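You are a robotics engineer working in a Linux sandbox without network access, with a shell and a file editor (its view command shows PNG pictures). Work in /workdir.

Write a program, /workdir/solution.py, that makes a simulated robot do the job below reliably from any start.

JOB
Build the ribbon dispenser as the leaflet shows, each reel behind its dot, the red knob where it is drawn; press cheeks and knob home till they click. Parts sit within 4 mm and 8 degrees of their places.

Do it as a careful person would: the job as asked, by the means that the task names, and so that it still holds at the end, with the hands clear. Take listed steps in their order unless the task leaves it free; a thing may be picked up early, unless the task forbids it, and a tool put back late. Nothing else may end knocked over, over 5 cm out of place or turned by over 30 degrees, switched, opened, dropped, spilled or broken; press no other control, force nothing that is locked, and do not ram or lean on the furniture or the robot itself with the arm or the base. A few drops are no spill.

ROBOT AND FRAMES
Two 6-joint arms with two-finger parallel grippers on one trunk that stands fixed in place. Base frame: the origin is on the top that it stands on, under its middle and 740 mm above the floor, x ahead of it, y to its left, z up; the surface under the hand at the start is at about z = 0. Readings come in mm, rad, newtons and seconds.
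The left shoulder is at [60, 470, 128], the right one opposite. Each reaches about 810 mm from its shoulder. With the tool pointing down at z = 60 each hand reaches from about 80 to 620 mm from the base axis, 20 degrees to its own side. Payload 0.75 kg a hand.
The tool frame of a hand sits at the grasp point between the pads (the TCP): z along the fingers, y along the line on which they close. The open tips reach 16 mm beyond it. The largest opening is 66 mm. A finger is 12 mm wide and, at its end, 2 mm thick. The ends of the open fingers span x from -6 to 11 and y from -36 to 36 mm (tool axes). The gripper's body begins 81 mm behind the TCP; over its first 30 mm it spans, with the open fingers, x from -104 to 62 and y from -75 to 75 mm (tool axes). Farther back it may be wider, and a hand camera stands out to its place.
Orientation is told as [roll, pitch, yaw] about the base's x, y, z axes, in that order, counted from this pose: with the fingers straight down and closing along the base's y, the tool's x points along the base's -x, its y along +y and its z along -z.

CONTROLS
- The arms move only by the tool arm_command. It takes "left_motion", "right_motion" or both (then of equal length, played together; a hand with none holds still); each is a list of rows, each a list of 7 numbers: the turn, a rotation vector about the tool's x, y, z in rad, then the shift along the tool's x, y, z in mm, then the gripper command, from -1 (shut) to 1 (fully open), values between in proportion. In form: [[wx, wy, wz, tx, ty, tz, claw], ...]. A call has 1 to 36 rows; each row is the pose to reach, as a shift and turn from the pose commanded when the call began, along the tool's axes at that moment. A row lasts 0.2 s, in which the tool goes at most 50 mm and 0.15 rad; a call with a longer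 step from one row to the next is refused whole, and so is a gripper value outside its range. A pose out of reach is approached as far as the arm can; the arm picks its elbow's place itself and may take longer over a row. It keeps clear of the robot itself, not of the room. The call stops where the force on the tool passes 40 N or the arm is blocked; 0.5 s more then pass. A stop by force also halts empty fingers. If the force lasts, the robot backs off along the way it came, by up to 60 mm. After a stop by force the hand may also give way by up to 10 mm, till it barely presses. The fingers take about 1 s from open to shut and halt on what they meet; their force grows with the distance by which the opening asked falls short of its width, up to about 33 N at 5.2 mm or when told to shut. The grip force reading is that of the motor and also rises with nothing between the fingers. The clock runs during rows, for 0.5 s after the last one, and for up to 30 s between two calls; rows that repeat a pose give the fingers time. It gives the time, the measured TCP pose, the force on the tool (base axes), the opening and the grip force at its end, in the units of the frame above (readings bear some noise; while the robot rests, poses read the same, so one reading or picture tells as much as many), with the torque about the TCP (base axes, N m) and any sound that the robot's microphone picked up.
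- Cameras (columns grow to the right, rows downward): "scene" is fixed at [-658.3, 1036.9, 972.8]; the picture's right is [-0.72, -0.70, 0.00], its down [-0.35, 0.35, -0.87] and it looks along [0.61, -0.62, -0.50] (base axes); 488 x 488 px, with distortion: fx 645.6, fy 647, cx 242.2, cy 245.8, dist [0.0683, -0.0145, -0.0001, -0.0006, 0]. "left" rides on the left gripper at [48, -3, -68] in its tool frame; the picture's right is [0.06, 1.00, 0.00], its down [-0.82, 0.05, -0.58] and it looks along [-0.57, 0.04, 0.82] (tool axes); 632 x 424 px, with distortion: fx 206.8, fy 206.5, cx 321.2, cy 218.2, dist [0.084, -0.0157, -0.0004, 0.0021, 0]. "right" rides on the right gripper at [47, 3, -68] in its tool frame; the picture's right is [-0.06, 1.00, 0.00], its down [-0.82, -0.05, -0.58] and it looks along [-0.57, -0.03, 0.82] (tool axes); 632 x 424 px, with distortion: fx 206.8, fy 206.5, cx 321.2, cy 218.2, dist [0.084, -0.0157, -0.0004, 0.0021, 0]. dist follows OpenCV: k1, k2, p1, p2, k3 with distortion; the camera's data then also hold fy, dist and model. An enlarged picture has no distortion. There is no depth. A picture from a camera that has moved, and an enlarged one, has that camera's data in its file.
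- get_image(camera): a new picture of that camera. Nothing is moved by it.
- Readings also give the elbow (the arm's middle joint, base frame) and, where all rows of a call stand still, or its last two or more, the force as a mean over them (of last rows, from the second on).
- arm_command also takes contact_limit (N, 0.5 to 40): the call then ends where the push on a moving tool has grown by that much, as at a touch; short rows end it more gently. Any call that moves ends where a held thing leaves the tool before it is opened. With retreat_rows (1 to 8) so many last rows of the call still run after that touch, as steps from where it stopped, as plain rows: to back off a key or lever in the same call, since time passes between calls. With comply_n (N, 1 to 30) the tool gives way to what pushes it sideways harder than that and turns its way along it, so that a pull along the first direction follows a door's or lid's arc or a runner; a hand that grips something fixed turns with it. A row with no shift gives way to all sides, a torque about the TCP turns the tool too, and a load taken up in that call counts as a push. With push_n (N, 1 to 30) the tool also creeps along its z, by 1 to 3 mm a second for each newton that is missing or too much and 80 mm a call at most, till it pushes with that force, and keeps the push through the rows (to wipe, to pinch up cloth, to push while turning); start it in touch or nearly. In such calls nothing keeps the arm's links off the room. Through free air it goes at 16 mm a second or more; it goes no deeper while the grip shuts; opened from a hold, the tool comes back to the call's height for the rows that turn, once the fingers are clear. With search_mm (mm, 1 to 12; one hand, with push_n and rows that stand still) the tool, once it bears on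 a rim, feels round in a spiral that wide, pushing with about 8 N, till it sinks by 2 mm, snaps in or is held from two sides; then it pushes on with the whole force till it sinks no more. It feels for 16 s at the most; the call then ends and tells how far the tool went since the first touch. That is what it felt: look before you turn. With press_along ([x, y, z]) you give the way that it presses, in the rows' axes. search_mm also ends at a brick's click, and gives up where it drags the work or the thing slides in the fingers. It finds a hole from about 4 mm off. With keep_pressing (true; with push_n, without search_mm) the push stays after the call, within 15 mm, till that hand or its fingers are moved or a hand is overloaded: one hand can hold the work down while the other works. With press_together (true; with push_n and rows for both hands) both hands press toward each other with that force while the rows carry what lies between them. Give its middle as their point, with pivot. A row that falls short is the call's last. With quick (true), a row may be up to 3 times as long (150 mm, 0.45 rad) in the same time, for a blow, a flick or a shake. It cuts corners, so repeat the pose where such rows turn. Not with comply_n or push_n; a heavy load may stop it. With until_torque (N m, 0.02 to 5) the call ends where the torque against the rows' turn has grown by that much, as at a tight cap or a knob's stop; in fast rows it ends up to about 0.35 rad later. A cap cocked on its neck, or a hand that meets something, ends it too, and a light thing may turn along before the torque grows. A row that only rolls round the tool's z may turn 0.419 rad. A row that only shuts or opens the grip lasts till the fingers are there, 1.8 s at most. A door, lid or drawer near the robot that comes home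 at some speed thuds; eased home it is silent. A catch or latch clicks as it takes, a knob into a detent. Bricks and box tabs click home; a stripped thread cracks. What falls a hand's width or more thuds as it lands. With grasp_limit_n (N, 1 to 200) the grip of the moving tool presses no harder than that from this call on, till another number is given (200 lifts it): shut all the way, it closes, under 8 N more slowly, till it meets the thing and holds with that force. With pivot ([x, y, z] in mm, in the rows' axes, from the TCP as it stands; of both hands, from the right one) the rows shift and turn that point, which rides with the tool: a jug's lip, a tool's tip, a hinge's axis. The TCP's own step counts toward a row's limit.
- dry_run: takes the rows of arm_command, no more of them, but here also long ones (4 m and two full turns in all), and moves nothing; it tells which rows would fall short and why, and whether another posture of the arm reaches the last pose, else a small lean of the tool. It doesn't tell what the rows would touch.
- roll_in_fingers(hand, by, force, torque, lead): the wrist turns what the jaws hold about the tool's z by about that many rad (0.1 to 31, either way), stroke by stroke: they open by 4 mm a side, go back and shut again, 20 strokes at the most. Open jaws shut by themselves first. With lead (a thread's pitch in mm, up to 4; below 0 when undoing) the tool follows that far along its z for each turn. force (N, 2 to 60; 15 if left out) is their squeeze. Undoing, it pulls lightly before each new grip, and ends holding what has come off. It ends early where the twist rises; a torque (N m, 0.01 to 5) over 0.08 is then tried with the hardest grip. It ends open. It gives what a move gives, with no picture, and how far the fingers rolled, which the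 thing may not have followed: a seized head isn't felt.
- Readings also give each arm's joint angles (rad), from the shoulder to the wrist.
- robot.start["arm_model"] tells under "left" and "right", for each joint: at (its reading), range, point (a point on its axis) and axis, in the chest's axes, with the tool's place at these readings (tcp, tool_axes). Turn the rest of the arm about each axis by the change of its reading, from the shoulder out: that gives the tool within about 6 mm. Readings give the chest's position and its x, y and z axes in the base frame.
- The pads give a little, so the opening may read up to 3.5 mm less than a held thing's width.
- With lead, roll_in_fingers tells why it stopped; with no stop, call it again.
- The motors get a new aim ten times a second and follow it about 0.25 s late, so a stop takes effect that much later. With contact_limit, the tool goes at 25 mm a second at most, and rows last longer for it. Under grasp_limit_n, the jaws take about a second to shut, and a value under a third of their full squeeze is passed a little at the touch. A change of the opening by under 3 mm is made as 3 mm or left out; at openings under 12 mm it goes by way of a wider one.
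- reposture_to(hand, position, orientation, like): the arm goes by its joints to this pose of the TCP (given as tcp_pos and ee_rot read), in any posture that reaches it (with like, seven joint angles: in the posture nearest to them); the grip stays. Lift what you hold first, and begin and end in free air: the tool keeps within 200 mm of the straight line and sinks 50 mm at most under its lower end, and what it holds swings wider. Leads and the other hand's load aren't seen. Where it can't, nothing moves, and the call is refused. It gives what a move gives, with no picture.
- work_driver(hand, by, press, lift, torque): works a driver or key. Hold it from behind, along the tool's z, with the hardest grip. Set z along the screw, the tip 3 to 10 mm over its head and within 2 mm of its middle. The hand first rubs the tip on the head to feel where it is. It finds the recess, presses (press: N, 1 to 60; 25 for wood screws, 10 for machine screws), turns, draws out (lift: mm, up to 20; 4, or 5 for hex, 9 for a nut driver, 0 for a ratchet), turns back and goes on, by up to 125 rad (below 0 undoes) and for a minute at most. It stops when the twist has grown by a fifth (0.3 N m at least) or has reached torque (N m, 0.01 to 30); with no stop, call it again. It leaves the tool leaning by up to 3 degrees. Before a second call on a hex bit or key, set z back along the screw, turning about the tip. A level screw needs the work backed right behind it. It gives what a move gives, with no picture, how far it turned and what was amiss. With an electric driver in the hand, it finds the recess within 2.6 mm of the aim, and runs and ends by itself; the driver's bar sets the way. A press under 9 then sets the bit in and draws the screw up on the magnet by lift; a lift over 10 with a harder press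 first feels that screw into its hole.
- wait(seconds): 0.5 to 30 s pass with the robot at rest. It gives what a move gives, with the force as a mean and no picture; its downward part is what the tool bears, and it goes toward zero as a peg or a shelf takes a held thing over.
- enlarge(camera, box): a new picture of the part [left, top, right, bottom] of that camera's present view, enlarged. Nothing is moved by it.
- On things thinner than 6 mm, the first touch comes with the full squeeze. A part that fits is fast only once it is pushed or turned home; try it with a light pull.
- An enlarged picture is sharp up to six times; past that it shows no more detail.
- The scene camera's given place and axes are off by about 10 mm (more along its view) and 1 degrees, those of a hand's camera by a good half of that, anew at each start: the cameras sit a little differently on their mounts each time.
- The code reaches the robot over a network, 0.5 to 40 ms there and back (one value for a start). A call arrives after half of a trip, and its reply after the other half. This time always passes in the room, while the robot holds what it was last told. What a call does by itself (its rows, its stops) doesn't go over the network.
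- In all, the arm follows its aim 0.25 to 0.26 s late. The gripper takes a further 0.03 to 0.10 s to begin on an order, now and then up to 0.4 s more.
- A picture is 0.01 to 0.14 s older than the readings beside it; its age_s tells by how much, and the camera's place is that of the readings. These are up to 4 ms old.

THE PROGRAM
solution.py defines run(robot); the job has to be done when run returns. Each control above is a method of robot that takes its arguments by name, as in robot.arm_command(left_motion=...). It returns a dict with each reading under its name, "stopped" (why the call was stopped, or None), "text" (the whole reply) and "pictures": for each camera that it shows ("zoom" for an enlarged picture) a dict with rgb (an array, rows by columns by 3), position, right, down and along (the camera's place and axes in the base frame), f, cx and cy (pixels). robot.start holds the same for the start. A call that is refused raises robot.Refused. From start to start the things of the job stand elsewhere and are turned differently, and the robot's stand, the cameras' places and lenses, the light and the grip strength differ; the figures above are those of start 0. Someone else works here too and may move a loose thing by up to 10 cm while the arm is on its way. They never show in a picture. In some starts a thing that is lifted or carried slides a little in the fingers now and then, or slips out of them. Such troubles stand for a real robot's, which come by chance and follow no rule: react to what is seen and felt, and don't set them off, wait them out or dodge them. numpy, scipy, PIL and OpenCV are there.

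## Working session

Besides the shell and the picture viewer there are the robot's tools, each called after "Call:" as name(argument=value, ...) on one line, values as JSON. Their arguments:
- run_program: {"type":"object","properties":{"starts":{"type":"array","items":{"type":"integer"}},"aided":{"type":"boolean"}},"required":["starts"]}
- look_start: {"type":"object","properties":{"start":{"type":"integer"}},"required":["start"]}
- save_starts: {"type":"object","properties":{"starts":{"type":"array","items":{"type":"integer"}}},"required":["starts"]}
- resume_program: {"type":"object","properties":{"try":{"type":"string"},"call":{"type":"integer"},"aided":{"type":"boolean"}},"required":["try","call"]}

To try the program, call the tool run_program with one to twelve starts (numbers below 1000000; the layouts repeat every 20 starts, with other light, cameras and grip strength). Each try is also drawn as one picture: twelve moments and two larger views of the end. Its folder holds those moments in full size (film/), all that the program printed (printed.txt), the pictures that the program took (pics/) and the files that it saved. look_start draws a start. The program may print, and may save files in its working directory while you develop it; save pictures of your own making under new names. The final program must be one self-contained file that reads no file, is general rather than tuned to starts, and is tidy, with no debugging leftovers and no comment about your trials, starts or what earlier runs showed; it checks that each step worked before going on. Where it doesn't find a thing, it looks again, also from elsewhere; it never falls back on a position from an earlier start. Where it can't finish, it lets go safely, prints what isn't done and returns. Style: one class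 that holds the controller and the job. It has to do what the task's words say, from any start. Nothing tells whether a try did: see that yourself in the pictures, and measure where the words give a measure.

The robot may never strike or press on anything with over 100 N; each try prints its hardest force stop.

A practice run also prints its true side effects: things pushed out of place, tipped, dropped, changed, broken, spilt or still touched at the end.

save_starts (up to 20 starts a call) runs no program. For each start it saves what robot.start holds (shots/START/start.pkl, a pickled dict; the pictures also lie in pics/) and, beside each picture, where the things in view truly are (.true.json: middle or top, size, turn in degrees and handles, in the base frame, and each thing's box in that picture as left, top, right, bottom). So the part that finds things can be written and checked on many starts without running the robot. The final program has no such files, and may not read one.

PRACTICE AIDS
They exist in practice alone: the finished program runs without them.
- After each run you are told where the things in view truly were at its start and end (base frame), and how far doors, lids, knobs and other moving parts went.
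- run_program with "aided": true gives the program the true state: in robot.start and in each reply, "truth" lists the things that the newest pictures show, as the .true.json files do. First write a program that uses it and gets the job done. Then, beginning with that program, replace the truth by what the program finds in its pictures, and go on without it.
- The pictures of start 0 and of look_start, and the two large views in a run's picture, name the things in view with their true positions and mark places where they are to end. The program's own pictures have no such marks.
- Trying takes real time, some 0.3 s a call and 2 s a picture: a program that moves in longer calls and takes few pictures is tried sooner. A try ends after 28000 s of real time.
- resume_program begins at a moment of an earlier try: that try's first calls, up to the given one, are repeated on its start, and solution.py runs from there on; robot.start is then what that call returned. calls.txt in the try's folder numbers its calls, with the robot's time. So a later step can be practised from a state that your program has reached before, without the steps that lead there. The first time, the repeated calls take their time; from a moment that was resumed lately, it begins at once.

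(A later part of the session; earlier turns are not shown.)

```bash
cd /workdir/dev; cat find.py grips.py
```

```text
from shapes import *
from kin import *
#<<
# ---------------------------------------------------------------- finding things by colour

LEAFLET_X = 520.0                                         # the work area ends here, ahead of the robot

# Hue from, hue to (degrees), least chroma, least and most lightness.
TINTS = {'pink': (332, 385, 14, 40, 100), 'yellow': (70, 112, 36, 45, 100), 'teal': (175, 245, 8, 22, 100),
         'purple': (280, 332, 15, 12, 100), 'red': (5, 41, 36, 12, 75), 'beech': (64, 100, 14, 38, 100),
         'brown': (30, 66, 10, 5, 68)}


def tinted(lab, name):
    low, high, chroma, dark, light = TINTS[name]
    hue = (np.degrees(np.arctan2(lab[..., 2], lab[..., 1])) - low) % 360
    return ((hue < high - low) & (np.hypot(lab[..., 1], lab[..., 2]) > chroma)
            & (lab[..., 0] > dark) & (lab[..., 0] <= light))


def patches(view, mask, z, least, most):
    """The middles, at height z, of the mask's patches that show between least and most mm^2."""
    count, _, stats, middles = cv2.connectedComponentsWithStats(mask.astype(np.uint8))
    places = at_height(view, middles[1:], z)
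    reach = (places - eye_of(view)) @ world(view.camera)[:3, 2]
    area = stats[1:, cv2.CC_STAT_AREA] * (reach / view.f[0]) ** 2
    keep = (area > least) & (area < most) & (stats[1:, cv2.CC_STAT_AREA] > 5) & (np.hypot(*places[:, :2].T) < 750)
    return places[keep][np.argsort(-area[keep])]


def base_guesses(view):
    """Poses of the base that put its dots on coloured spots of the picture, the best first."""
    spots = [patches(view, tinted(view.lab, name), DECK, 35, 450) for name in COLOURS]
    guesses = []
    for i, j in ((0, 3), (0, 2), (1, 3), (0, 1), (1, 2), (2, 3)):
        for a in spots[i]:
            for b in spots[j]:
                pitch = (b - a) / (j - i)
                if not 31 < np.linalg.norm(pitch) < 54:
                    continue
                hits = sum(np.any(np.linalg.norm(spots[k] - a - (k - i) * pitch, axis=1) < 7) for k in range(4))
                T = flat(0, 0, 0, heading(pitch))
                T = shifted(T, (a + b) / 2 - apply(T, (DOTS[i] + DOTS[j]) / 2))
                middle, eye = (a + b) / 2, eye_of(view)
                T = shifted(T, (middle - eye) * (42 / np.linalg.norm(pitch) - 1))
                if all(np.linalg.norm(T[:3, 3] - other[:3, 3]) > 25 for _, other in guesses):
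                    guesses.append((hits, T))
    return [T for _, T in sorted(guesses, key=lambda guess: -guess[0])]


def fit_base(view, guess, others, slack):
    """The base near a guess, where the camera may be turned by slack (rad) from where it is thought."""
    best = None
    leans = (0.0,) if slack < 2 * DEG else (0.0, -slack, slack)
    for lean in leans:
        base = body(BASE, guess, slack + np.array([0, 0, 3 * DEG]), (15, 15, 1 + 250 * slack))
        base.T = guess @ frame(DOTS[0]) @ frame(axes=turn(EX * lean)) @ frame(-DOTS[0])
        fit([view], [base], others, (4, 2.5, 1.5, 0.7, 0.35))
        if best is None or base.match > best.match:
            best = base
        if best.match > 0.85:
            break
    return best


def silhouette(view, thing):
    """Which pixels a thing covers."""
    uv = project(view, apply(world(thing), thing.form.edges[:, :3]))
    mask = np.zeros(view.lab.shape[:2], np.uint8)
    cv2.fillConvexPoly(mask, cv2.convexHull(np.clip(uv, -2000, 2000).round().astype(np.int32)), 1)
    return mask > 0


def tint_share(view, thing, tint, others):
    """The share of the thing's visible middle that has its tint."""
    points = thing.form.edges[:, :3]
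    core = thing.form.middle + (points - thing.form.middle) * (0.8 if thing.form is not ROD else [0.5, 0.5, 0.95])
    if thing.form is ROD:
        core = np.vstack([core, np.linspace(0, ROD_LENGTH - 5, 60)[:, None] * EZ])
    core = apply(world(thing), core)
    uv = project(view, core)
    keep = inside(view, uv) & ~hidden(core, eye_of(view), others)
    return float(tinted(colours_at(view.lab, uv[keep]), tint).mean()) if keep.sum() > 8 else 0.0


def stances(form):
    """The ways in which a part may rest on a level top: its pose at the origin, and the turns to try."""
    lying, half = turn(EY * 90 * DEG), np.arange(0, 180, 15) * DEG
    whole = np.r_[half, half + np.pi]
    if form is CHEEK:
        return [(frame(), half), (frame((-30, 0, 5), lying), whole), (frame((0, 30, 25), turn(EX * 90 * DEG)), whole)]
    if form is REEL:
        return [(frame(REEL_RADIUS * EZ, lying), half), (frame(11 * EZ), [0.0])]
    if form is ROD:
        return [(frame(11 * EZ, turn(EY * 91.5 * DEG)), whole)]
    return [(frame(), [0.0]), (frame((-KNOB_LENGTH / 2, 0, 12), lying), whole[::2]),
            (frame(KNOB_LENGTH * EZ, turn(EX * np.pi)), [0.0]), (frame(5 * EZ, turn(EY * 25 * DEG)), whole[::2])]


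def hulls(mask, least):
    """The convex hulls of a mask's patches of more than so many pixels."""
    out = np.zeros(mask.shape, np.uint8)
    for contour in cv2.findContours(mask.astype(np.uint8), cv2.RETR_EXTERNAL, cv2.CHAIN_APPROX_SIMPLE)[0]:
        if cv2.contourArea(contour) > least:
            cv2.fillConvexPoly(out, cv2.convexHull(contour), 1)
    return out > 0


def opened(mask, size):
    size = int(size) | 1
    return cv2.morphologyEx(mask.astype(np.uint8), cv2.MORPH_OPEN, np.ones((size, size), np.uint8)) > 0


def seeds(view, part, known):
    """Places in front of the leaflet where a part may be, by its colour, leaving out things that are known."""
    light, per_mm = view.lab[..., 0], view.f[0] / eye_of(view)[2]
    coarse = np.stack(np.meshgrid(*[np.arange(4, n, 8) for n in view.size]), -1)
    near = cv2.resize(at_height(view, coarse, 0)[..., 0].clip(-1e3, 1e3), view.lab.shape[1::-1]) < LEAFLET_X
    mask = tinted(view.lab, part.tint)
    for thing in known:
        mask &= ~silhouette(view, thing)
    masks, wood = [mask], tinted(view.lab, 'beech') & near
    if part.form is CHEEK and mask.any():
        grounds = [hulls(opened(m, 5 * per_mm), (70 * per_mm) ** 2) for m in (wood, near & (view.lab[..., 1] < -6))]
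        masks = [mask & ground for ground in grounds] + [mask & (light < np.median(light[mask]) - 8)]
    elif part.tint == 'yellow' and wood.any():
        tone = np.hypot(view.lab[..., 1], view.lab[..., 2]) + np.degrees(np.arctan2(view.lab[..., 2], view.lab[..., 1]))
        masks = [mask & (tone > np.median(tone[wood]) + more) for more in (30, 18, 8)] + [mask]
    least, most = (120, 1300) if part.form is KNOB else (150, 6000)
    height = 36 if part.form is REEL else part.form.middle[2] + 6
    places = []
    for mask in masks:
        for place in patches(view, opened(mask, 4 * per_mm), height, least, most):
            if place[0] < LEAFLET_X and all(np.linalg.norm(place - other) > 20 for other in places):
                places.append(place)
    return places


def refine(views, part, T, others, turn_sd=3 * DEG, shift_sd=4.0, blurs=(2, 1.2, 0.7, 0.35), parent=None):
    """Fits a part near a pose. Its 'merit' tells how well the edges agree, from 0 to 1; its 'likeness'
    counts the colour too."""
    thing = body(part.form, T, turn_sd, shift_sd, parent)
    if part.form is CHEEK and parent is None and T[2, 2] > 0.9:
        others = others + [body(HOLDER, np.eye(4), parent=thing)]
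    fit(views, [thing], others, blurs)
    thing.merit = thing.match * thing.seen / (thing.seen + 4)
    thing.likeness = thing.merit * min(1.0, 0.3 + 1.4 * tint_share(views[0], thing, part.tint, others))
    return thing


def locate(view, part, seed, others, reach=20.0):
    """The best fit of a part, resting in any way, near the line of sight through a point."""
    tries, pixel = [], project(view, seed)
    shifts = grid(None, None, None, (reach, 2), (reach, 2), None)
    for stance, yaws in stances(part.form):
        for top in (0.0, 8.0):
            middle = apply(stance, part.form.middle)
            x, y, _ = at_height(view, pixel, top + middle[2])
            for yaw in yaws:
                thing = body(part.form, flat(x, y, top, yaw) @ frame(-middle * [1, 1, 0]) @ stance)
                tries.append((search(view, [thing], thing, shifts, others, 2.5), thing.T))
    tries.sort(key=lambda t: -t[0])
    fits = [refine([view], part, T, others, np.array([3, 3, 8]) * DEG, (6, 6, 3)) for _, T in tries[:6]]
    return max(fits, key=lambda thing: thing.likeness)


def locate_rod(view, part, others, sweep):
    """Fits of the rod on or along a long patch of light wood, turned from it by up to sweep."""
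    mask = opened(tinted(view.lab, 'beech'), 3).astype(np.uint8)
    tries = []
    for contour in cv2.findContours(mask, cv2.RETR_EXTERNAL, cv2.CHAIN_APPROX_SIMPLE)[0]:
        rim = at_height(view, contour[:, 0], 8.0)[:, :2]
        (x, y), sides, angle = cv2.minAreaRect(rim.astype(np.float32))
        if not 150 < max(sides) < 450 or np.hypot(x, y) > 700:
            continue
        along = (angle + 90 * (sides[1] > sides[0])) * DEG
        for yaw in along + np.arange(-sweep, sweep + 0.01, 10 * DEG):
            for end in (0, np.pi):
                for z, dip in ((27.0, 0.0), (8.0, 1.5 * DEG), (16.0, 1.5 * DEG)):
                    pivot = body(None, flat(x, y, z, yaw + end))
                    seat = frame(axes=turn(EY * (90 * DEG + dip))) @ frame(-ROD.middle)
                    thing = body(ROD, seat, parent=body(None, np.eye(4), parent=pivot))
                    across = min(min(sides) / 2 + 6, 75)
                    twists = grid(None, None, (4.5 * DEG, 1.5 * DEG), (30, 5), (across, 2.5), None)
                    tries.append((search(view, [thing], thing.parent, twists, others, 3.0), world(thing)))
    fits = []
    for _, T in sorted(tries, key=lambda t: -t[0])[:6]:
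        thing = body(ROD, np.eye(4), parent=body(None, T))
        search(view, [thing], thing, grid(None, None, None, (2, 1), (2, 1), (45, 1.5)), others)
        fits.append(refine([view], part, world(thing), others, 1.5 * DEG, 3.0))
    return sorted(fits, key=lambda thing: -thing.likeness)
from find import *
#<<
# ---------------------------------------------------------------- ways to hold the parts

PAD_X = 3.0


def grip(point, closing, approach, width, cost=0.0, depth=16.0):
    """A hold, in the part's frame, with the fingertips so deep past a point."""
    axes = np.column_stack([np.cross(closing, approach), closing, approach])
    return Record(T=frame(point - axes @ [PAD_X, 0, 16 - depth], axes), width=width, cost=cost)


def slant(straight, aside, degrees):
    return straight * np.cos(degrees * DEG) + aside * np.sin(degrees * DEG)


def grips(form):
    if form is CHEEK:
        return ([grip(33 * EZ, EY, slant(-EZ, EX, p), 50, 1.5 * (p < 0), 12) for p in (-12, 0, 12, 25, 40)]
                + [grip(48 * EZ, EX, slant(-EZ, EY, p), 10, 3) for p in range(-40, 41, 20)]
                + [grip(31 * EZ, EY, slant(-EZ, EX, p), 50, 2, 0) for p in (35, 45, 55)]
                + [grip(25 * EZ, EY, slant(-EZ, EX, p), 50, 2, 3) for p in (-90, 90)])
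    if form is REEL:
        return ([grip(19 * EX, EZ, -EX, 22)]
                + [grip(6 * EZ, EY, slant(-EZ, EX, p), 56, 2, 12) for p in (-55, -45, -35, 0, 35, 45, 55)])
    if form is ROD:
        return [grip(-HEAD_LENGTH / 2 * EZ, -EY, slant(-EX, EZ, p), 22, abs(p - 20) / 20 + (depth < 12), depth)
                for p in (10, 20, 30) for depth in (12, 7)]
    return [grip(12 * EZ, EY, slant(-EZ, EX, p), 24, 0, 5) for p in (-90, -65, -45, -35, -15, 0, 15, 35, 45, 65, 90)]


def base_grips(loaded):
    """Holds of the base: across its rails, or, while its pockets are empty, across a pair of their walls."""
    spots = [(x, EY, EX, 53.8) for x in (0, -42, 42)] + [(x, EX, EY, 17.4) for x in (0, -42, 42) if not loaded]
    return [grip(np.array([x, MIDLINE, DECK + 1.5 + abs(p) / 12]), side * closing, slant(-EZ, aside, p), width,
                 abs(x) / 12 + abs(p) / 12 + (width < 50), 0)
            for x, closing, aside, width in spots for side in (-1, 1) for p in ((0,) if loaded else (0, -22, 22))]


def likenesses(form):
    """The turns that leave a part looking as it did."""
    spins = [frame(axes=turn(EZ * a * DEG)) for a in range(0, 360, 180 if form is CHEEK else 10)]
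    return spins + [S @ frame(axes=turn(EX * np.pi)) for S in spins] * (form is REEL)


def finger_points(opening):
    """Points on the outside of both fingers, in tool axes."""
    points = []
    for back in (0, 6, 12, 20, 28, 38, 50, 64, 80):
        for x in np.linspace(-1.5 - 0.35 * back, 9 + 0.21 * back, 3):
            points += [(x, side * (opening / 2 + y), 16 - back) for side in (-1, 1) for y in (0, 2 + 0.42 * back)]
    return np.array(points)


def clearance(points, things):
    """How far the nearest of some points is from the things."""
    least = np.inf
    for thing in things:
        local = apply(inv(world(thing)), points)
        for planes in thing.form.solids:
            least = min(least, (local @ planes[:, :3].T + planes[:, 3]).max(axis=1).min())
    return least
```

```bash
cd /workdir/dev; cat ctl.py
```

```text
from grips import *
#<<
# ---------------------------------------------------------------- the robot and the job

SIGHT = unit([-0.14, 0, 1])                               # the clearest line of sight, in tool axes
HAND_POINTS = np.array([(x, y, z) for x in (-35, 15, 62) for y in range(-75, 76, 25) for z in (-81, -111)]
                       + [(x, y, z) for x, z in ((-104, -100), (-104, -150), (-70, -90), (58, -62), (38, -62))
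                          for y in (-25, 0, 25)], float)
STIFFNESS = np.array([100.0, 280, 280, 60, 80, 20])       # of the joints, N m / rad
CARRY_HEIGHT, OPEN, TURNING_X = 140.0, 66.0, 212.0


class Setback(Exception):
    """A step did not go as it should."""


def new_part(name, form, tint, seat):
    """A part: its seat on the base, its pose T while it lies loose and known, where to look for it
    first, whether it is on its seat, and whether it is done."""
    near = np.array([420.0, -210 if form is REEL else 130, 0])
    return Record(name=name, form=form, tint=tint, seat=seat, T=None, near=near, placed=False, done=False)


def on_axle(x):
    return frame((x, MIDLINE, SLOT_FLOOR + HOLE_HEIGHT), turn(EY * 90 * DEG))


def read_pose(reply, name):
    return frame(reply[name + '_tcp_pos'], tool_axes(*reply[name + '_ee_rot'][::-1]))


class Dispenser:
    """Drives both arms and builds the ribbon dispenser."""

    def __init__(self, robot):
        self.robot = robot
        start = robot.start
        chest = frame(start['chest position'], np.array(start['chest axes']).T)
        self.arms = []
        for name, side in (('left', 1), ('right', -1)):
            chain, read = arm_chain(start['arm_model'][name], chest), read_pose(start, name)
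            mount = inv(read) @ camera_pose(start['pictures'][name])
            self.arms.append(Record(name=name, side=side, chain=chain, true=chain, errors=np.zeros(18), aim=read,
                                    bias=np.zeros(6), adrift=False, opening=OPEN, mount=mount, lens=mount, held=None,
                                    wide=make_view(start['pictures'][name], None)))
        self.left, self.right = self.arms
        self.clicks = 0
        self.note(start)
        self.sightings, self.rests = [], []
        self.base = self.station = None
        self.limits = []
        self.cheeks = [new_part(end + ' cheek', CHEEK, 'brown', frame((x, MIDLINE, SLOT_FLOOR)))
                       for end, x in (('pink', -SLOT_X), ('purple', SLOT_X))]
        self.reels = [new_part(colour + ' reel', REEL, colour, on_axle(x)) for colour, x in zip(COLOURS, POCKET_X)]
        self.rod = new_part('rod', ROD, 'beech', on_axle(-SLOT_X - 5))
        self.knob = new_part('knob', KNOB, 'red', on_axle(SLOT_X + 6))
        self.parts = self.cheeks + self.reels + [self.rod, self.knob]

    # ------------------------------------------------------------ moving

    def note(self, reply):
        for arm in self.arms:
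            angles = np.array(reply[arm.name + '_joint angles'])[JOINTS]
            arm.q = joints_for(arm.chain, read_pose(reply, arm.name), angles, bounded=False)[0]
            arm.width = reply[arm.name + '_width']
            arm.force = np.array(reply[arm.name + '_ft_force'], float)
        self.clicks += any(word in reply['text'].partition('heard')[2] for word in ('snap', 'click'))
        self.reply = reply

    def hand(self, arm):
        return forward(arm.true, arm.q)[0]

    def play(self, *courses, **options):
        """Plays (arm, joint aims) courses of equal length. Returns whether they ran to their end."""
        for first in range(0, len(courses[0][1]), 36):
            motions = {}
            for arm, course in courses:
                back, rows = inv(arm.aim), []
                for q in course[first:first + 36]:
                    arm.aim = forward(arm.chain, q)[0]
                    step = back @ arm.aim
                    rows.append([*turn_of(step).tolist(), *step[:3, 3].tolist(), arm.opening / 33 - 1])
                motions[arm.name + '_motion'] = rows
            self.note(self.robot.arm_command(**motions, **options))
            stopped = self.reply['stopped'] or 'out of reach' in self.reply['text']
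            if stopped or 'push_n' in options:
                for arm, _ in courses:
                    arm.aim, arm.goal, arm.adrift = read_pose(self.reply, arm.name), np.zeros(6), True
            if 'left the tool' in (self.reply['stopped'] or ''):
                raise Setback('a part has slipped from the fingers')
            if stopped:
                return False
        return True

    def follow(self, arm, path, rest=2, **options):
        """Leads the arm along joint angles, aiming past each by most of the joints' friction."""
        self.reset_aim(arm)
        reach = np.linalg.norm((forward(arm.true, path[-1])[0][:3, 3] - arm.true.points[0])[:2])
        friction = np.array([3.0, 0.02 * reach, 5.0, 0.5, 0.0, 3.5]) / 1000
        course, sense, turned = [], np.zeros(6), arm.q.copy()
        for q in path:
            moved = np.abs(q - turned) > 8e-4
            sense, turned = np.where(moved, np.sign(q - turned), sense), np.where(moved, q, turned)
            course.append(q + arm.bias + friction * sense)
        arm.goal = path[-1]
        return self.play((arm, course + [course[-1]] * rest + [path[-1] + arm.bias]), **options)

    def path(self, arm, q0, q1, step):
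        """Joint angles that take the tool along a straight line, step mm a row, easing in and out."""
        a, b = forward(arm.true, q0)[0], forward(arm.true, q1)[0]
        length = max(np.linalg.norm(b[:3, 3] - a[:3, 3]), 330 * np.abs(q1 - q0).max(),
                     330 * np.linalg.norm(twist_between(a, b)[:3]))
        count = int(np.ceil(1.3 * length / step + 0.01))
        t = np.arange(1, count + 1) / count
        path = []
        for share in 0.55 * t + 0.45 * t * t * (3 - 2 * t):
            q = q0 + share * (q1 - q0)
            T = frame(a[:3, 3] + share * (b[:3, 3] - a[:3, 3]), forward(arm.true, q)[0][:3, :3])
            path.append(joints_for(arm.true, T, q)[0])
        return path[:-1] + [q1]

    def move(self, arm, *poses, step=20.0, **options):
        """Moves the tool straight to each pose in turn, in the posture that it has."""
        path = [arm.q]
        for T in poses:
            path += self.path(arm, path[-1], joints_for(arm.true, T, path[-1])[0], step)
        return self.follow(arm, path[1:], **options)

    def travel(self, arm, T, height=CARRY_HEIGHT):
        """Moves the tool up, across and down to a pose."""
        here, goal = self.hand(arm), posture_for(arm.true, T)[0]
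        stops = [goal]
        if np.linalg.norm((T - here)[:2, 3]) > 30 or np.abs(goal - arm.q).max() > 0.4:
            stops = [self.raised(arm, arm.q, height), self.raised(arm, goal, height), goal]
        path = [arm.q]
        for q in stops:
            if np.abs(q - path[-1]).max() > 1e-3 or q is goal:
                path += self.path(arm, path[-1], q, 28.0)
        if not self.follow(arm, path[1:]):
            raise Setback('the %s arm was stopped on its way' % arm.name)

    def raised(self, arm, q, height):
        """Joint angles with the tool lifted to a height, and drawn in as far as that needs."""
        T = forward(arm.true, q)[0]
        if T[2, 3] >= height:
            return q
        inward = unit((arm.true.points[0] - T[:3, 3]) * [1, 1, 0])
        for back in range(0, 90, 10):
            lifted, miss = joints_for(arm.true, shifted(T, (height - T[2, 3]) * EZ + back * inward), q)
            if miss < 1:
                break
        return lifted

    def settle(self, arm, T, within=1.2, tries=6):
        """Corrects the aim till the readings put the tool at a pose. Returns the miss that is left."""
        goal = joints_for(arm.true, T, arm.q)[0]
        for _ in range(tries):
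            if np.abs(arm.goal - goal).max() < 1e-3:
                arm.bias = np.clip(arm.bias + 0.6 * np.clip(goal - arm.q, -0.015, 0.015), -0.04, 0.04)
            if self.miss(arm, T) < within:
                break
            self.follow(arm, self.path(arm, arm.q, goal, 10.0))
        return self.miss(arm, T)

    def creep(self, arm, T):
        """Moves the tool to a pose nearby, and corrects the next aim by what it has missed."""
        went = self.move(arm, T, step=6)
        if went:
            arm.bias = np.clip(arm.bias + 0.55 * np.clip(arm.goal - arm.q, -0.008, 0.008), -0.05, 0.05)
        return went

    def miss(self, arm, T):
        return float(np.linalg.norm(twist_between(self.hand(arm), T) * [60, 60, 60, 1, 1, 1]))

    def still(self, arm, rows):
        return arm, [joints_for(arm.chain, arm.aim, arm.q, bounded=False)[0]] * rows

    def open_to(self, arm, opening, **options):
        arm.opening = float(opening)
        self.play(self.still(arm, 2), **options)

    def along(self, arm, way):
        """A true direction, as the arm's own controls count it in its tool's axes."""
        ahead = joints_for(arm.true, shifted(self.hand(arm), 5 * way), arm.q, bounded=False)[0]
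        return unit((inv(forward(arm.chain, arm.q)[0]) @ forward(arm.chain, ahead)[0])[:3, 3]).tolist()

    def retreat(self, arm, shift):
        """Shifts the aim straight, from wherever it is."""
        length = np.linalg.norm(shift)
        way, count = np.array(self.along(arm, unit(shift))), int(length / 8) + 1
        rows = [[0, 0, 0, *(way * length * min(1, (i + 1) / count)).tolist(), arm.opening / 33 - 1] for i in range(count + 1)]
        self.note(self.robot.arm_command(**{arm.name + '_motion': rows}))
        arm.aim, arm.goal, arm.adrift = read_pose(self.reply, arm.name), np.zeros(6), True

    def reset_aim(self, arm):
        """Makes the commanded pose known again, if a call has shifted it."""
        if arm.adrift:
            aim = forward(arm.chain, arm.q + arm.bias)[0]
            angles = Rotation.from_matrix(aim[:3, :3] @ tool_axes()).as_euler('xyz')
            try:
                self.note(self.robot.reposture_to(hand=arm.name, position=aim[:3, 3].tolist(), orientation=angles.tolist(),
                                                  like=list(self.reply[arm.name + '_joint angles'])))
            except self.robot.Refused:
                return
            arm.aim, arm.adrift = aim, False

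    def lean(self, *pushes):
        """For each (arm, pose, force) the aim goes to the pose and on by what makes that force."""
        courses = []
        for arm, T, force in pushes:
            goal = joints_for(arm.true, T, arm.q)[0]
            torque = forward(arm.true, goal)[1][3:].T @ force / 1000
            first = self.still(arm, 1)[1][0]
            last = goal + arm.bias + torque / STIFFNESS
            courses.append((arm, [first + share * (last - first) for share in (0.25, 0.5, 0.75, 1, 1, 1)]))
            arm.goal = np.zeros(6)
        return self.play(*courses)

    def strain(self, arm, T, floor=12.0):
        """How awkward a tool pose is for an arm: 0 if easy, infinite if it is not to be had."""
        q, miss = posture_for(arm.true, T)
        points, wrist = apply(T, HAND_POINTS), apply(forward(arm.chain, q)[0], -200 * EZ)
        forearm = wrist + 150 * unit((arm.chain.points[0] - wrist) * [1, 1, 0])
        room = min(np.hypot(*points[:, :2].T).min() - 85, np.hypot(*wrist[:2]) - 178, np.hypot(*forearm[:2]) - 150,
                   np.hypot(wrist[0], wrist[2] - 128) - 178)
        if miss > 0.5 or room < 0 or points[:, 2].min() < floor:
            return np.inf
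        return (max(0.0, 1.0 - q[2]) * 3 + max(0.0, 0.6 - abs(q[4])) * 4 + max(0.0, q[4] - 1.6) * 4
                + max(0.0, abs(q[5]) - 2.5) * 3 + max(0.0, 25 - room) / 15)

    def park(self, arm):
        T = frame((230, arm.side * 400, 210), tool_axes(0, -10 * DEG))
        if np.linalg.norm((T - self.hand(arm))[:3, 3]) > 40:
            self.travel(arm, T)

    def other(self, arm):
        return self.right if arm is self.left else self.left

    # ------------------------------------------------------------ seeing

    def look(self, arm, points=None, margin=12.0):
        """A picture from the hand's camera, enlarged to the given points and a margin (mm) round them."""
        if points is None:
            picture = self.robot.get_image(camera=arm.name)['pictures'][arm.name]
        else:
            wide = arm.wide
            wide.camera = body(None, self.hand(arm) @ arm.lens)
            around = np.reshape(points, (-1, 1, 3)) + margin * np.vstack([np.eye(3), -np.eye(3)])
            uv = np.clip(project(wide, around.reshape(-1, 3)), 0, wide.size)
            half = wide.size / 2 * np.clip((np.ptp(uv, axis=0) / wide.size).max(), 1 / 6, 0.98)
            middle = np.clip((uv.min(0) + uv.max(0)) / 2, half, wide.size - half)
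            box = np.r_[middle - half, middle + half].tolist()
            picture = self.robot.enlarge(camera=arm.name, box=box)['pictures']['zoom']
        arm.q = joints_for(arm.chain, camera_pose(picture) @ inv(arm.mount), arm.q, bounded=False)[0]
        hand = body(None, self.hand(arm))
        view = make_view(picture, body(None, arm.lens, parent=hand))
        view.arm, view.q, view.hand, view.fingers = arm, arm.q, hand, fingers(FINGER, arm.width, hand)
        return view

    def viewpoint(self, arm, target, distance, axes):
        """The tool pose with these axes from which the camera sees a point well."""
        return frame(np.asarray(target, float) - axes @ (arm.lens[:3, 3] + distance * SIGHT), axes)

    def outward(self, arm, target, swing=0.0, pitch=0.0, roll=0.0):
        """Tool axes that face from the arm's shoulder to a point, swung, pitched and rolled (degrees)."""
        yaw = heading(np.asarray(target) - arm.true.points[0])
        return turn(EZ * yaw) @ turn(EY * -pitch * DEG + EX * roll * DEG) @ tool_axes(swing * DEG)

    def locate_lens(self, arm):
        """Finds where the camera truly sits on the hand, from the open fingers in its picture."""
        view = self.look(arm, apply(self.hand(arm), [(0, y, z) for y in (-40, 40) for z in (20, -15)]), 8)
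        view.camera = body(None, arm.mount, 0.6 * DEG, 6)
        pair = fingers(FINGER_OUTLINE, arm.width, None)
        search(view, pair, view.camera, grid(None, None, None, (14, 1.5), (12, 1.5), (16, 2)))
        fit([view], pair, blurs=(2, 1, 0.5, 0.25))
        if min(finger.match for finger in pair) < 0.7:
            return False
        arm.lens = view.camera.T
        return True

    def views_of_base(self, arm):
        return sum(s.arm is arm for s in self.sightings)

    def base_points(self):
        return apply(self.base, [(x, y, DECK) for x in (-120, 120) for y in (-48, 48)])

    def fitted(self, base, but=None):
        return [body(part.form, base @ part.seat) for part in self.parts if part.placed and part is not but]

    def in_hands(self):
        return [body(arm.held.part.form, self.hand(arm) @ arm.held.T) for arm in self.arms if arm.held]

    def sight_base(self, arm, wide=False):
        """Looks for the base from where the arm is; a good sighting also teaches the arm's errors."""
        count = self.views_of_base(arm)
        slack = (5.0, 3.0, 2.0)[count] * DEG if count < 3 else 0.6 * DEG
        view = self.look(arm, None if wide or self.base is None else self.base_points(), 10 + 500 * slack)
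        guesses = base_guesses(view)[:3]
        if self.base is not None and count >= 3:
            guesses.insert(0, self.base)
        for guess in guesses:
            hiding = view.fingers + self.fitted(guess) + self.in_hands()
            base = fit_base(view, guess, hiding, slack)
            if base.match > 0.68 and base.seen > 150 or guess is self.base and base.match > 0.8 and base.seen > 60:
                break
        else:
            return False
        level = flat(*base.T[:2, 3], 0, heading(base.T[:3, 0]))
        if not self.rests or self.rests[-1] is None:
            self.rests[-1:] = [level]
        elif np.linalg.norm(twist_between(level, self.rests[-1]) * [0, 0, 200, 1, 1, 0]) > 3 + 600 * slack:
            self.rests.append(level)
        relative = inv(view.hand.T) @ base.T
        weight = np.linalg.inv(base.cov + np.diag(np.r_[[0.1 * DEG] * 3, [0.4] * 3] ** 2))
        self.sightings.append(Record(arm=arm, q=view.q, relative=relative, weight=weight,
                                     rest=len(self.rests) - 1, tried=False))
        calibrate(self.arms, self.sightings, self.rests)
        self.base = forward(arm.true, view.q)[0] @ relative
        return True

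    def base_touched(self):
        if self.rests[-1] is not None:
            self.rests.append(None)

    def find_base(self, arm=None):
        """Finds the base: where it was, and else all over the table."""
        if self.base is not None:
            arm = arm or min(self.arms, key=lambda a: np.linalg.norm((self.hand(a) - self.base)[:2, 3]))
            if np.linalg.norm((self.hand(arm) - self.base)[:2, 3]) < 150 and self.sight_base(arm):
                return arm
            self.park(self.other(arm))
            for pitch, swing in ((10, 0), (25, 40), (25, -40), (40, 0)):
                T = self.viewpoint(arm, self.base[:3, 3], 290, self.outward(arm, self.base[:3, 3], swing, pitch))
                if self.strain(arm, T) < np.inf:
                    self.travel(arm, T)
                    if self.sight_base(arm) or self.sight_base(arm, wide=True):
                        return arm
        for x, y, swing in ((250, 60, 0), (250, 220, 0), (300, 60, 50), (220, 100, -50), (380, 200, 0)):
            for arm in self.arms[::-1]:
                target = (x, arm.side * y, 0)
                T = self.viewpoint(arm, target, 350, self.outward(arm, target, swing * arm.side, 15))
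                if self.strain(arm, T) < np.inf and not arm.held:
                    self.park(self.other(arm))
                    self.travel(arm, T)
                    if self.sight_base(arm, wide=True):
                        return arm
        raise Setback('the base is not to be seen')

    def learn_arm(self, arm, wanted=6):
        """Looks at the base from several sides, to learn how far the arm is from its readings."""
        self.park(self.other(arm))
        for distance, swing, pitch, roll in ((270, 0, 15, 0), (250, 60, 15, 15), (220, 90, 0, -15), (250, -60, 15, -15),
                                             (220, -90, 5, 15), (230, 0, 38, 0), (280, 30, 30, 20), (280, -30, 30, -20),
                                             (300, 70, 35, 0), (300, -70, 35, 0), (330, 0, 45, 0)):
            if self.views_of_base(arm) >= wanted:
                break
            middle = self.base[:3, 3] + DECK * EZ
            T = self.viewpoint(arm, middle, distance, self.outward(arm, middle, swing, pitch, roll))
            if self.strain(arm, T) < np.inf:
                self.travel(arm, T)
                if not self.sight_base(arm):
                    self.sight_base(arm, wide=True)

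    def get_ready(self):
        for arm in sorted(self.arms, key=lambda a: -a.side * self.hand(a)[1, 3]):
            self.park(arm)
        for arm in self.arms:
            for yaw, x in ((0, 300), (-50, 260), (40, 300), (-90, 240)):
                self.travel(arm, frame((x, arm.side * 330, 190), tool_axes(arm.side * yaw * DEG)))
                if self.locate_lens(arm):
                    break
        self.learn_arm(self.find_base())
        self.learn_arm(self.right)

    # ------------------------------------------------------------ the base

    def off_station(self):
        return np.linalg.norm(twist_between(self.base, self.station) * [0, 0, 150, 1, 1, 0])

    def shift_base(self):
        """Carries the base to the station."""
        for _ in range(6):
            self.find_base()
            if self.off_station() < 15:
                return
            yaw, y = heading(self.base[:3, 0]), np.clip(self.base[1, 3], -40, 0)
            level, plans = flat(*self.base[:2, 3], 0, yaw), []
            ends = [self.station, flat(TURNING_X, y, 0, heading(self.station[:3, 0])), flat(TURNING_X + 10, y, 0, yaw)]
            for arm in self.arms:
                for hold in base_grips(self.reels[0].placed):
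                    first = self.strain(arm, level @ hold.T)
                    plans += [(hold.cost + 3 * i + max(first, self.strain(arm, shifted(end @ hold.T, 15 * EZ))), arm, hold, end)
                              for i, end in enumerate(ends) if first < np.inf and np.abs(end - level).max() > 0.2]
            cost, arm, hold, end = min(plans + [(np.inf,) * 4], key=lambda plan: plan[0])
            if cost == np.inf:
                raise Setback('the base is out of reach')
            self.learn_arm(arm)
            self.carry_base(arm, hold, end)
        raise Setback('the base could not be put in its place')

    def carry_base(self, arm, hold, end):
        arm.opening, before = OPEN, self.base
        self.travel(arm, self.hover(arm, self.base @ hold.T, 70))
        for height in (45, 14):
            if not self.sight_base(arm) or np.linalg.norm((self.base - before)[:3, 3]) > 15:
                return
            arm.opening = min(hold.width + 18, OPEN)
            self.move(arm, self.hover(arm, self.base @ hold.T, height))
        grip = self.base @ hold.T
        self.settle(arm, shifted(grip, 14 * EZ))
        if not self.sight_base(arm) or np.linalg.norm((self.base - before)[:3, 3]) > 15:
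            return
        self.move(arm, grip, step=8)
        self.settle(arm, grip, 1.5, 2)
        self.base_touched()
        self.open_to(arm, 0)
        if -6 < arm.width - hold.width < 3.5:
            lifted, above = shifted(grip, 14 * EZ), shifted(end @ hold.T, 14 * EZ)
            first, last = joints_for(arm.true, lifted, arm.q)[0], posture_for(arm.true, above)[0]
            stops = [first, last]
            if abs(wrap(heading(end[:3, 0]) - heading(self.base[:3, 0]))) > 12 * DEG:
                stops[1:1] = [joints_for(arm.true, shifted(T, (TURNING_X - middle[0, 3]) * EX), q)[0]
                              for T, middle, q in ((lifted, self.base, first), (above, end, last))]
            path = [arm.q]
            for q in stops:
                path += self.path(arm, path[-1], q, 20)
            self.follow(arm, path[1:])
            self.settle(arm, above, 2)
            self.move(arm, end @ hold.T, step=5)
            self.base = self.hand(arm) @ inv(hold.T)
        self.open_to(arm, min(hold.width + 18, OPEN))
        self.move(arm, self.hover(arm, self.hand(arm), 70))
        self.open_to(arm, OPEN)

    def hover(self, arm, T, height):
        """A pose so much above T, drawn in as far as the arm needs."""
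        q = self.raised(arm, posture_for(arm.true, T)[0], T[2, 3] + height)
        return forward(arm.true, q)[0]
```

```bash
cd /workdir/dev; sed -n 1,270p job.py
```

```text
#<<
    # ------------------------------------------------------------ finding the parts

    def surroundings(self, but=None):
        """The base and all parts whose places are known."""
        return ([body(BASE, self.base)] + self.fitted(self.base, but)
                + [body(part.form, part.T) for part in self.parts if part.T is not None and part is not but])

    def spot(self, arm, parts):
        """Looks for parts from where the arm is."""
        wide = self.look(arm)
        for part in parts:
            known = self.surroundings()
            if part.form is ROD:
                self.spot_rod(arm, wide, known)
                continue
            for seed in seeds(wide, part, [thing for thing in known if thing.form is BASE or thing.form is CHEEK])[:5]:
                if not hidden(seed[None], eye_of(wide), wide.fingers)[0]:
                    view = self.look(arm, seed, 50)
                    thing = locate(view, part, seed, view.fingers + known)
                    if thing.likeness > 0.6:
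                        part.T = thing.T
                        break

    def spot_rod(self, arm, wide, known):
        best = Record(likeness=0.55, T=None)
        view = self.look(arm, at_height(wide, wide.centre + [(-130, -170), (130, 0)], 10), 0)
        for guess in locate_rod(view, self.rod, view.fingers + known, 0)[:3]:
            near = self.look(arm, apply(guess.T, [(0, 0, -10), (0, 0, 30)]), 25)
            search(near, [guess], guess, grid(None, None, None, (12, 1), (12, 1), None), near.fingers + known, 1.0)
            thing = refine([near, view], self.rod, guess.T, near.fingers + known, 1.5 * DEG, 4.0)
            best = max(best, thing, key=lambda t: t.likeness)
        self.rod.T = best.T

    def survey(self, parts):
        """Looks for parts from one lookout after another, the nearest to where they should be first."""
        lookouts = [(arm, np.array([x, arm.side * y, 10.0])) for arm in self.arms
                    for x, y in ((430, 210 - 80 * (arm is self.left)), (300, 60), (400, 40), (280, 250), (400, 380),
                                 (170, 180), (250, 450))]
        for arm, target in sorted(lookouts, key=lambda lookout: np.linalg.norm((lookout[1] - parts[0].near)[:2])):
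            missing = [part for part in parts if part.T is None and not part.placed]
            if not missing:
                return
            for axes in (tool_axes(0, -15 * DEG), self.outward(arm, target, 0, 25), self.outward(arm, target)):
                T = self.viewpoint(arm, target, 320, axes)
                if self.strain(arm, T) < np.inf and not arm.held:
                    self.park(self.other(arm))
                    arm.opening = OPEN
                    self.travel(arm, T)
                    self.spot(arm, missing)
                    break

    def resight(self, arm, part):
        """Looks again at a loose part, which has to be where it was."""
        view = self.look(arm, apply(part.T, part.form.edges[::5, :3]), 14)
        others = view.fingers + self.surroundings(part)
        thing = body(part.form, part.T)
        search(view, [thing], thing, grid(None, None, None, (8, 1), (8, 1), None), others, 1.0)
        thing = refine([view], part, thing.T, others, np.array([1.5, 1.5, 3]) * DEG, (4, 4, 3), (1.2, 0.7, 0.35))
        part.near, part.T = part.T[:3, 3], thing.T if thing.merit > 0.6 else None
        if part.T is None:
            raise Setback('the %s is not where it was' % part.name)

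    # ------------------------------------------------------------ planning

    def access(self, arm, part, T, hold, others):
        """The easiest way to have the hand at a hold of a part that is at T: its cost, and the
        part's pose as that hold counts it."""
        outline = np.vstack([finger_points(min(hold.width + 8, OPEN)), HAND_POINTS])
        bottom = apply(T, part.form.edges[:, :3])[:, 2].min()
        best = Record(cost=np.inf)
        for likeness in likenesses(part.form):
            tool = T @ likeness @ hold.T
            if tool[2, 2] > -0.4:
                continue
            points = apply(tool, outline)
            if points[:, 2].min() < bottom or (points[:, 0] - 0.33 * points[:, 2]).max() > LEAFLET_X:
                continue
            room = min(clearance(points, others), clearance(points[-len(HAND_POINTS):], self.limits))
            if room > 1:
                cost = (self.strain(arm, tool) + 2 * (1 + tool[2, 2]) + max(0.0, 4 - room) / 2
                        + 0.3 * max(0.0, tool[0, 0]))
                if cost < best.cost:
                    best = Record(cost=cost, T=T @ likeness)
        return best

    def stops(self, part, others):
        """Poses in which a part may be put down, on the free table round the base."""
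        y = self.station[1, 3]
        for place in ((322, -40), (322, 40), (240, y + 185), (240, y - 185), (150, y + 140), (150, y - 140)):
            for stance, yaws in stances(part.form)[:2]:
                for yaw in yaws[::3]:
                    T = flat(*place, 0, yaw) @ frame(apply(stance, part.form.middle) * [-1, -1, 0]) @ stance
                    if clearance(apply(T, part.form.edges[:, :3]), others + self.limits) > 8:
                        yield T

    def route(self, part):
        """The best arm and hold to bring a part to its seat, or else to a stop on the way there."""
        others = self.surroundings(part)

        def open_ways(T, ways):
            found = [Record(arm=w.arm, hold=w.hold, start=w.end, end=self.access(w.arm, part, T, w.hold, others),
                            cost=w.cost) for w in ways]
            for way in found:
                way.cost += way.end.cost
            return sorted([way for way in found if way.cost < np.inf], key=lambda way: way.cost)

        ways = [Record(arm=arm, hold=hold, end=None, cost=hold.cost) for arm in self.arms for hold in grips(part.form)]
        takes, seat = open_ways(part.T, ways), self.base @ part.seat
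        plans = [Record(final=True, **vars(way)) for way in open_ways(seat, takes)[:1]]
        if takes and not (plans and plans[0].cost < 7):
            fits = open_ways(seat, ways)
            for stop in self.stops(part, others):
                for way in open_ways(stop, takes)[:1]:
                    way.cost += 3 + min([onward.cost for onward in open_ways(stop, fits)] + [30])
                    plans.append(Record(final=False, **vars(way)))
        if not plans:
            part.near, part.T = part.T[:3, 3], None
            raise Setback('the %s is out of reach' % part.name)
        return min(plans, key=lambda plan: plan.cost)

    # ------------------------------------------------------------ taking and holding

    def backed(self, T, distance):
        return T @ frame((0, 0, -distance))

    def take(self, part, plan):
        """Takes a part and lifts it clear."""
        arm, hold, part.T = plan.arm, plan.hold, plan.start.T
        self.park(self.other(arm))
        arm.opening = OPEN
        self.travel(arm, self.backed(part.T @ hold.T, 75))
        self.resight(arm, part)
        arm.opening = min(hold.width + 18, OPEN)
        self.move(arm, self.backed(part.T @ hold.T, 40))
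        self.settle(arm, self.backed(part.T @ hold.T, 40), 1.5, 3)
        self.resight(arm, part)
        self.move(arm, part.T @ hold.T, step=10)
        self.settle(arm, part.T @ hold.T, 1.0, 3)
        slide = twist_between(inv(hold.T), inv(self.hand(arm)) @ part.T) * [0, 1, 0, 1, 0, 1]
        self.open_to(arm, 0)
        arm.held, part.T = Record(part=part, hold=hold, T=nudged(inv(hold.T), slide)), None
        self.check_grip(arm)
        self.move(arm, shifted(self.hand(arm), 25 * EZ), step=10)
        self.check_held(arm)

    def gripping(self, arm):
        return -4.5 < arm.width - arm.held.hold.width < 2.5

    def check_grip(self, arm):
        if not self.gripping(arm):
            raise Setback('the %s is not in the fingers' % arm.held.part.name)

    def check_held(self, arm):
        """Sees how the part sits in the fingers."""
        self.check_grip(arm)
        part = arm.held.part
        view = self.look(arm, apply(self.hand(arm) @ arm.held.T, part.form.edges[::5, :3]), 12)
        others = view.fingers + self.surroundings(part)
        spread = (np.array([1, 2, 1]) * DEG, (2, 1, 2), (1.0, 0.5, 0.25), view.hand)
        thing = refine([view], part, arm.held.T, others, *spread)
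        if thing.merit < 0.8:
            pad = body(None, np.eye(4), parent=body(None, frame(PAD_X * EX), parent=view.hand))
            slid = body(part.form, frame(-PAD_X * EX) @ arm.held.T, parent=pad)
            search(view, [slid], pad, grid(None, (21 * DEG, 1.5 * DEG), None, (10, 1), None, (12, 1)), others, 1.0)
            slid = refine([view], part, inv(view.hand.T) @ world(slid), others, *spread)
            thing = slid if slid.merit > thing.merit + 0.12 else thing
        log('held', part.name, round(thing.merit, 2), tw(arm.held.T, thing.T))
        if thing.merit > 0.55:
            arm.held.T = thing.T
        return thing.merit > 0.55

    def let_go(self, arm, room=8.0):
        """Opens the fingers by so much and backs off. Returns where the part was left."""
        T = self.hand(arm) @ arm.held.T
        self.open_to(arm, min(arm.held.hold.width + room, OPEN))
        arm.held = None
        self.back_off(arm)
        return T

    def back_off(self, arm, distance=60.0):
        if arm.adrift:
            self.retreat(arm, -distance * self.hand(arm)[:3, 2])
        else:
            self.move(arm, self.backed(self.hand(arm), distance))

    def set_down(self, arm, T):
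        part = arm.held.part
        self.travel(arm, shifted(T @ inv(arm.held.T), 25 * EZ))
        self.check_held(arm)
        tool = T @ inv(arm.held.T)
        self.settle(arm, shifted(tool, 10 * EZ), 1.5, 4)
        self.move(arm, shifted(tool, -1.0 * EZ), step=4)
        self.let_go(arm, 16)
        part.T = T

    def holding(self, arm, T):
        """The tool's pose with its part at T in the base's frame."""
        return self.base @ T @ inv(arm.held.T)

    def held_at(self, arm):
        """The held part's pose in the base's frame."""
        return inv(self.base) @ self.hand(arm) @ arm.held.T

    def see_base(self, arm):
        if not self.sight_base(arm) and not self.sight_base(arm, wide=True):
            raise Setback('the base is not where it was')

    def bring(self, arm, T, within=1.0):
        """Brings the held part to a pose in the base's frame, by a fresh look at both."""
        self.move(arm, self.holding(arm, T), step=12)
        self.see_base(arm)
        self.check_held(arm)
        self.settle(arm, self.holding(arm, T), within)

    def put_aside(self, arm):
        """Puts down what the hand holds."""
        part, hold = arm.held.part, arm.held.hold
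        others = self.surroundings(part)
        end = min([self.access(arm, part, shifted(T, 3 * EZ), hold, others) for T in self.stops(part, others)]
                  + [Record(cost=np.inf)], key=lambda way: way.cost)
        if end.cost < np.inf:
            self.set_down(arm, end.T)
        else:
            self.travel(arm, frame((240, self.station[1, 3] + 190 * arm.side, 90), self.hand(arm)[:3, :3]))
            T = self.hand(arm) @ arm.held.T
            points = np.vstack([apply(T, part.form.edges[:, :3]), apply(self.hand(arm), finger_points(OPEN))])
            self.move(arm, shifted(self.hand(arm), (3 - points[:, 2].min()) * EZ), step=8)
            part.near = self.let_go(arm, 20)[:3, 3]

    def fetch(self, part, offset):
        """Takes a part and carries it near its seat. Returns the arm and the seat as its hold counts it."""
        for _ in range(4):
            arm = next((arm for arm in self.arms if arm.held and arm.held.part is part), None)
            if arm:
                end = self.access(arm, part, self.base @ part.seat, arm.held.hold, self.surroundings(part))
                if end.cost < np.inf:
                    seat, before = inv(self.base) @ end.T, self.base
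                    self.travel(arm, self.holding(arm, shifted(seat, offset)))
                    self.see_base(arm)
                    if np.linalg.norm(twist_between(before, self.base) * [0, 0, 150, 1, 1, 0]) > 20:
                        raise Setback('the base has been moved')
                    self.check_held(arm)
                    return arm, seat
                self.put_aside(arm)
            self.survey([part])
            if part.T is None:
                raise Setback('the %s is not to be seen' % part.name)
            plan = self.route(part)
            log('plan', part.name, plan.final, round(plan.cost, 2), plan.arm.name, plan.hold.width, ps(plan.start.T @ plan.hold.T), ps(plan.end.T @ plan.hold.T))
            self.take(part, plan)
            if not plan.final:
                self.set_down(plan.arm, plan.end.T)
        raise Setback('the %s cannot be brought to its place' % part.name)

    def seen_at(self, arm, part, T):
        """The fit of a part near a pose in the base's frame."""
        view = self.look(arm, apply(self.base @ T, part.form.edges[::5, :3]), 14)
        thing = refine([view], part, T, view.fingers + self.surroundings(part), parent=body(None, self.base))
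        log('seat', part.name, round(thing.merit, 2), tw(part.seat, thing.T))
        return thing

    # ------------------------------------------------------------ cheeks and reels

    def fit_cheek(self, part):
        loose = [cheek for cheek in self.cheeks if not cheek.placed]
        if not any(arm.held for arm in self.arms):
            self.survey(loose)
            for cheek, T in zip(loose, sorted([c.T for c in loose], key=lambda T: np.inf if T is None else -T[1, 3])):
                cheek.T = T
```

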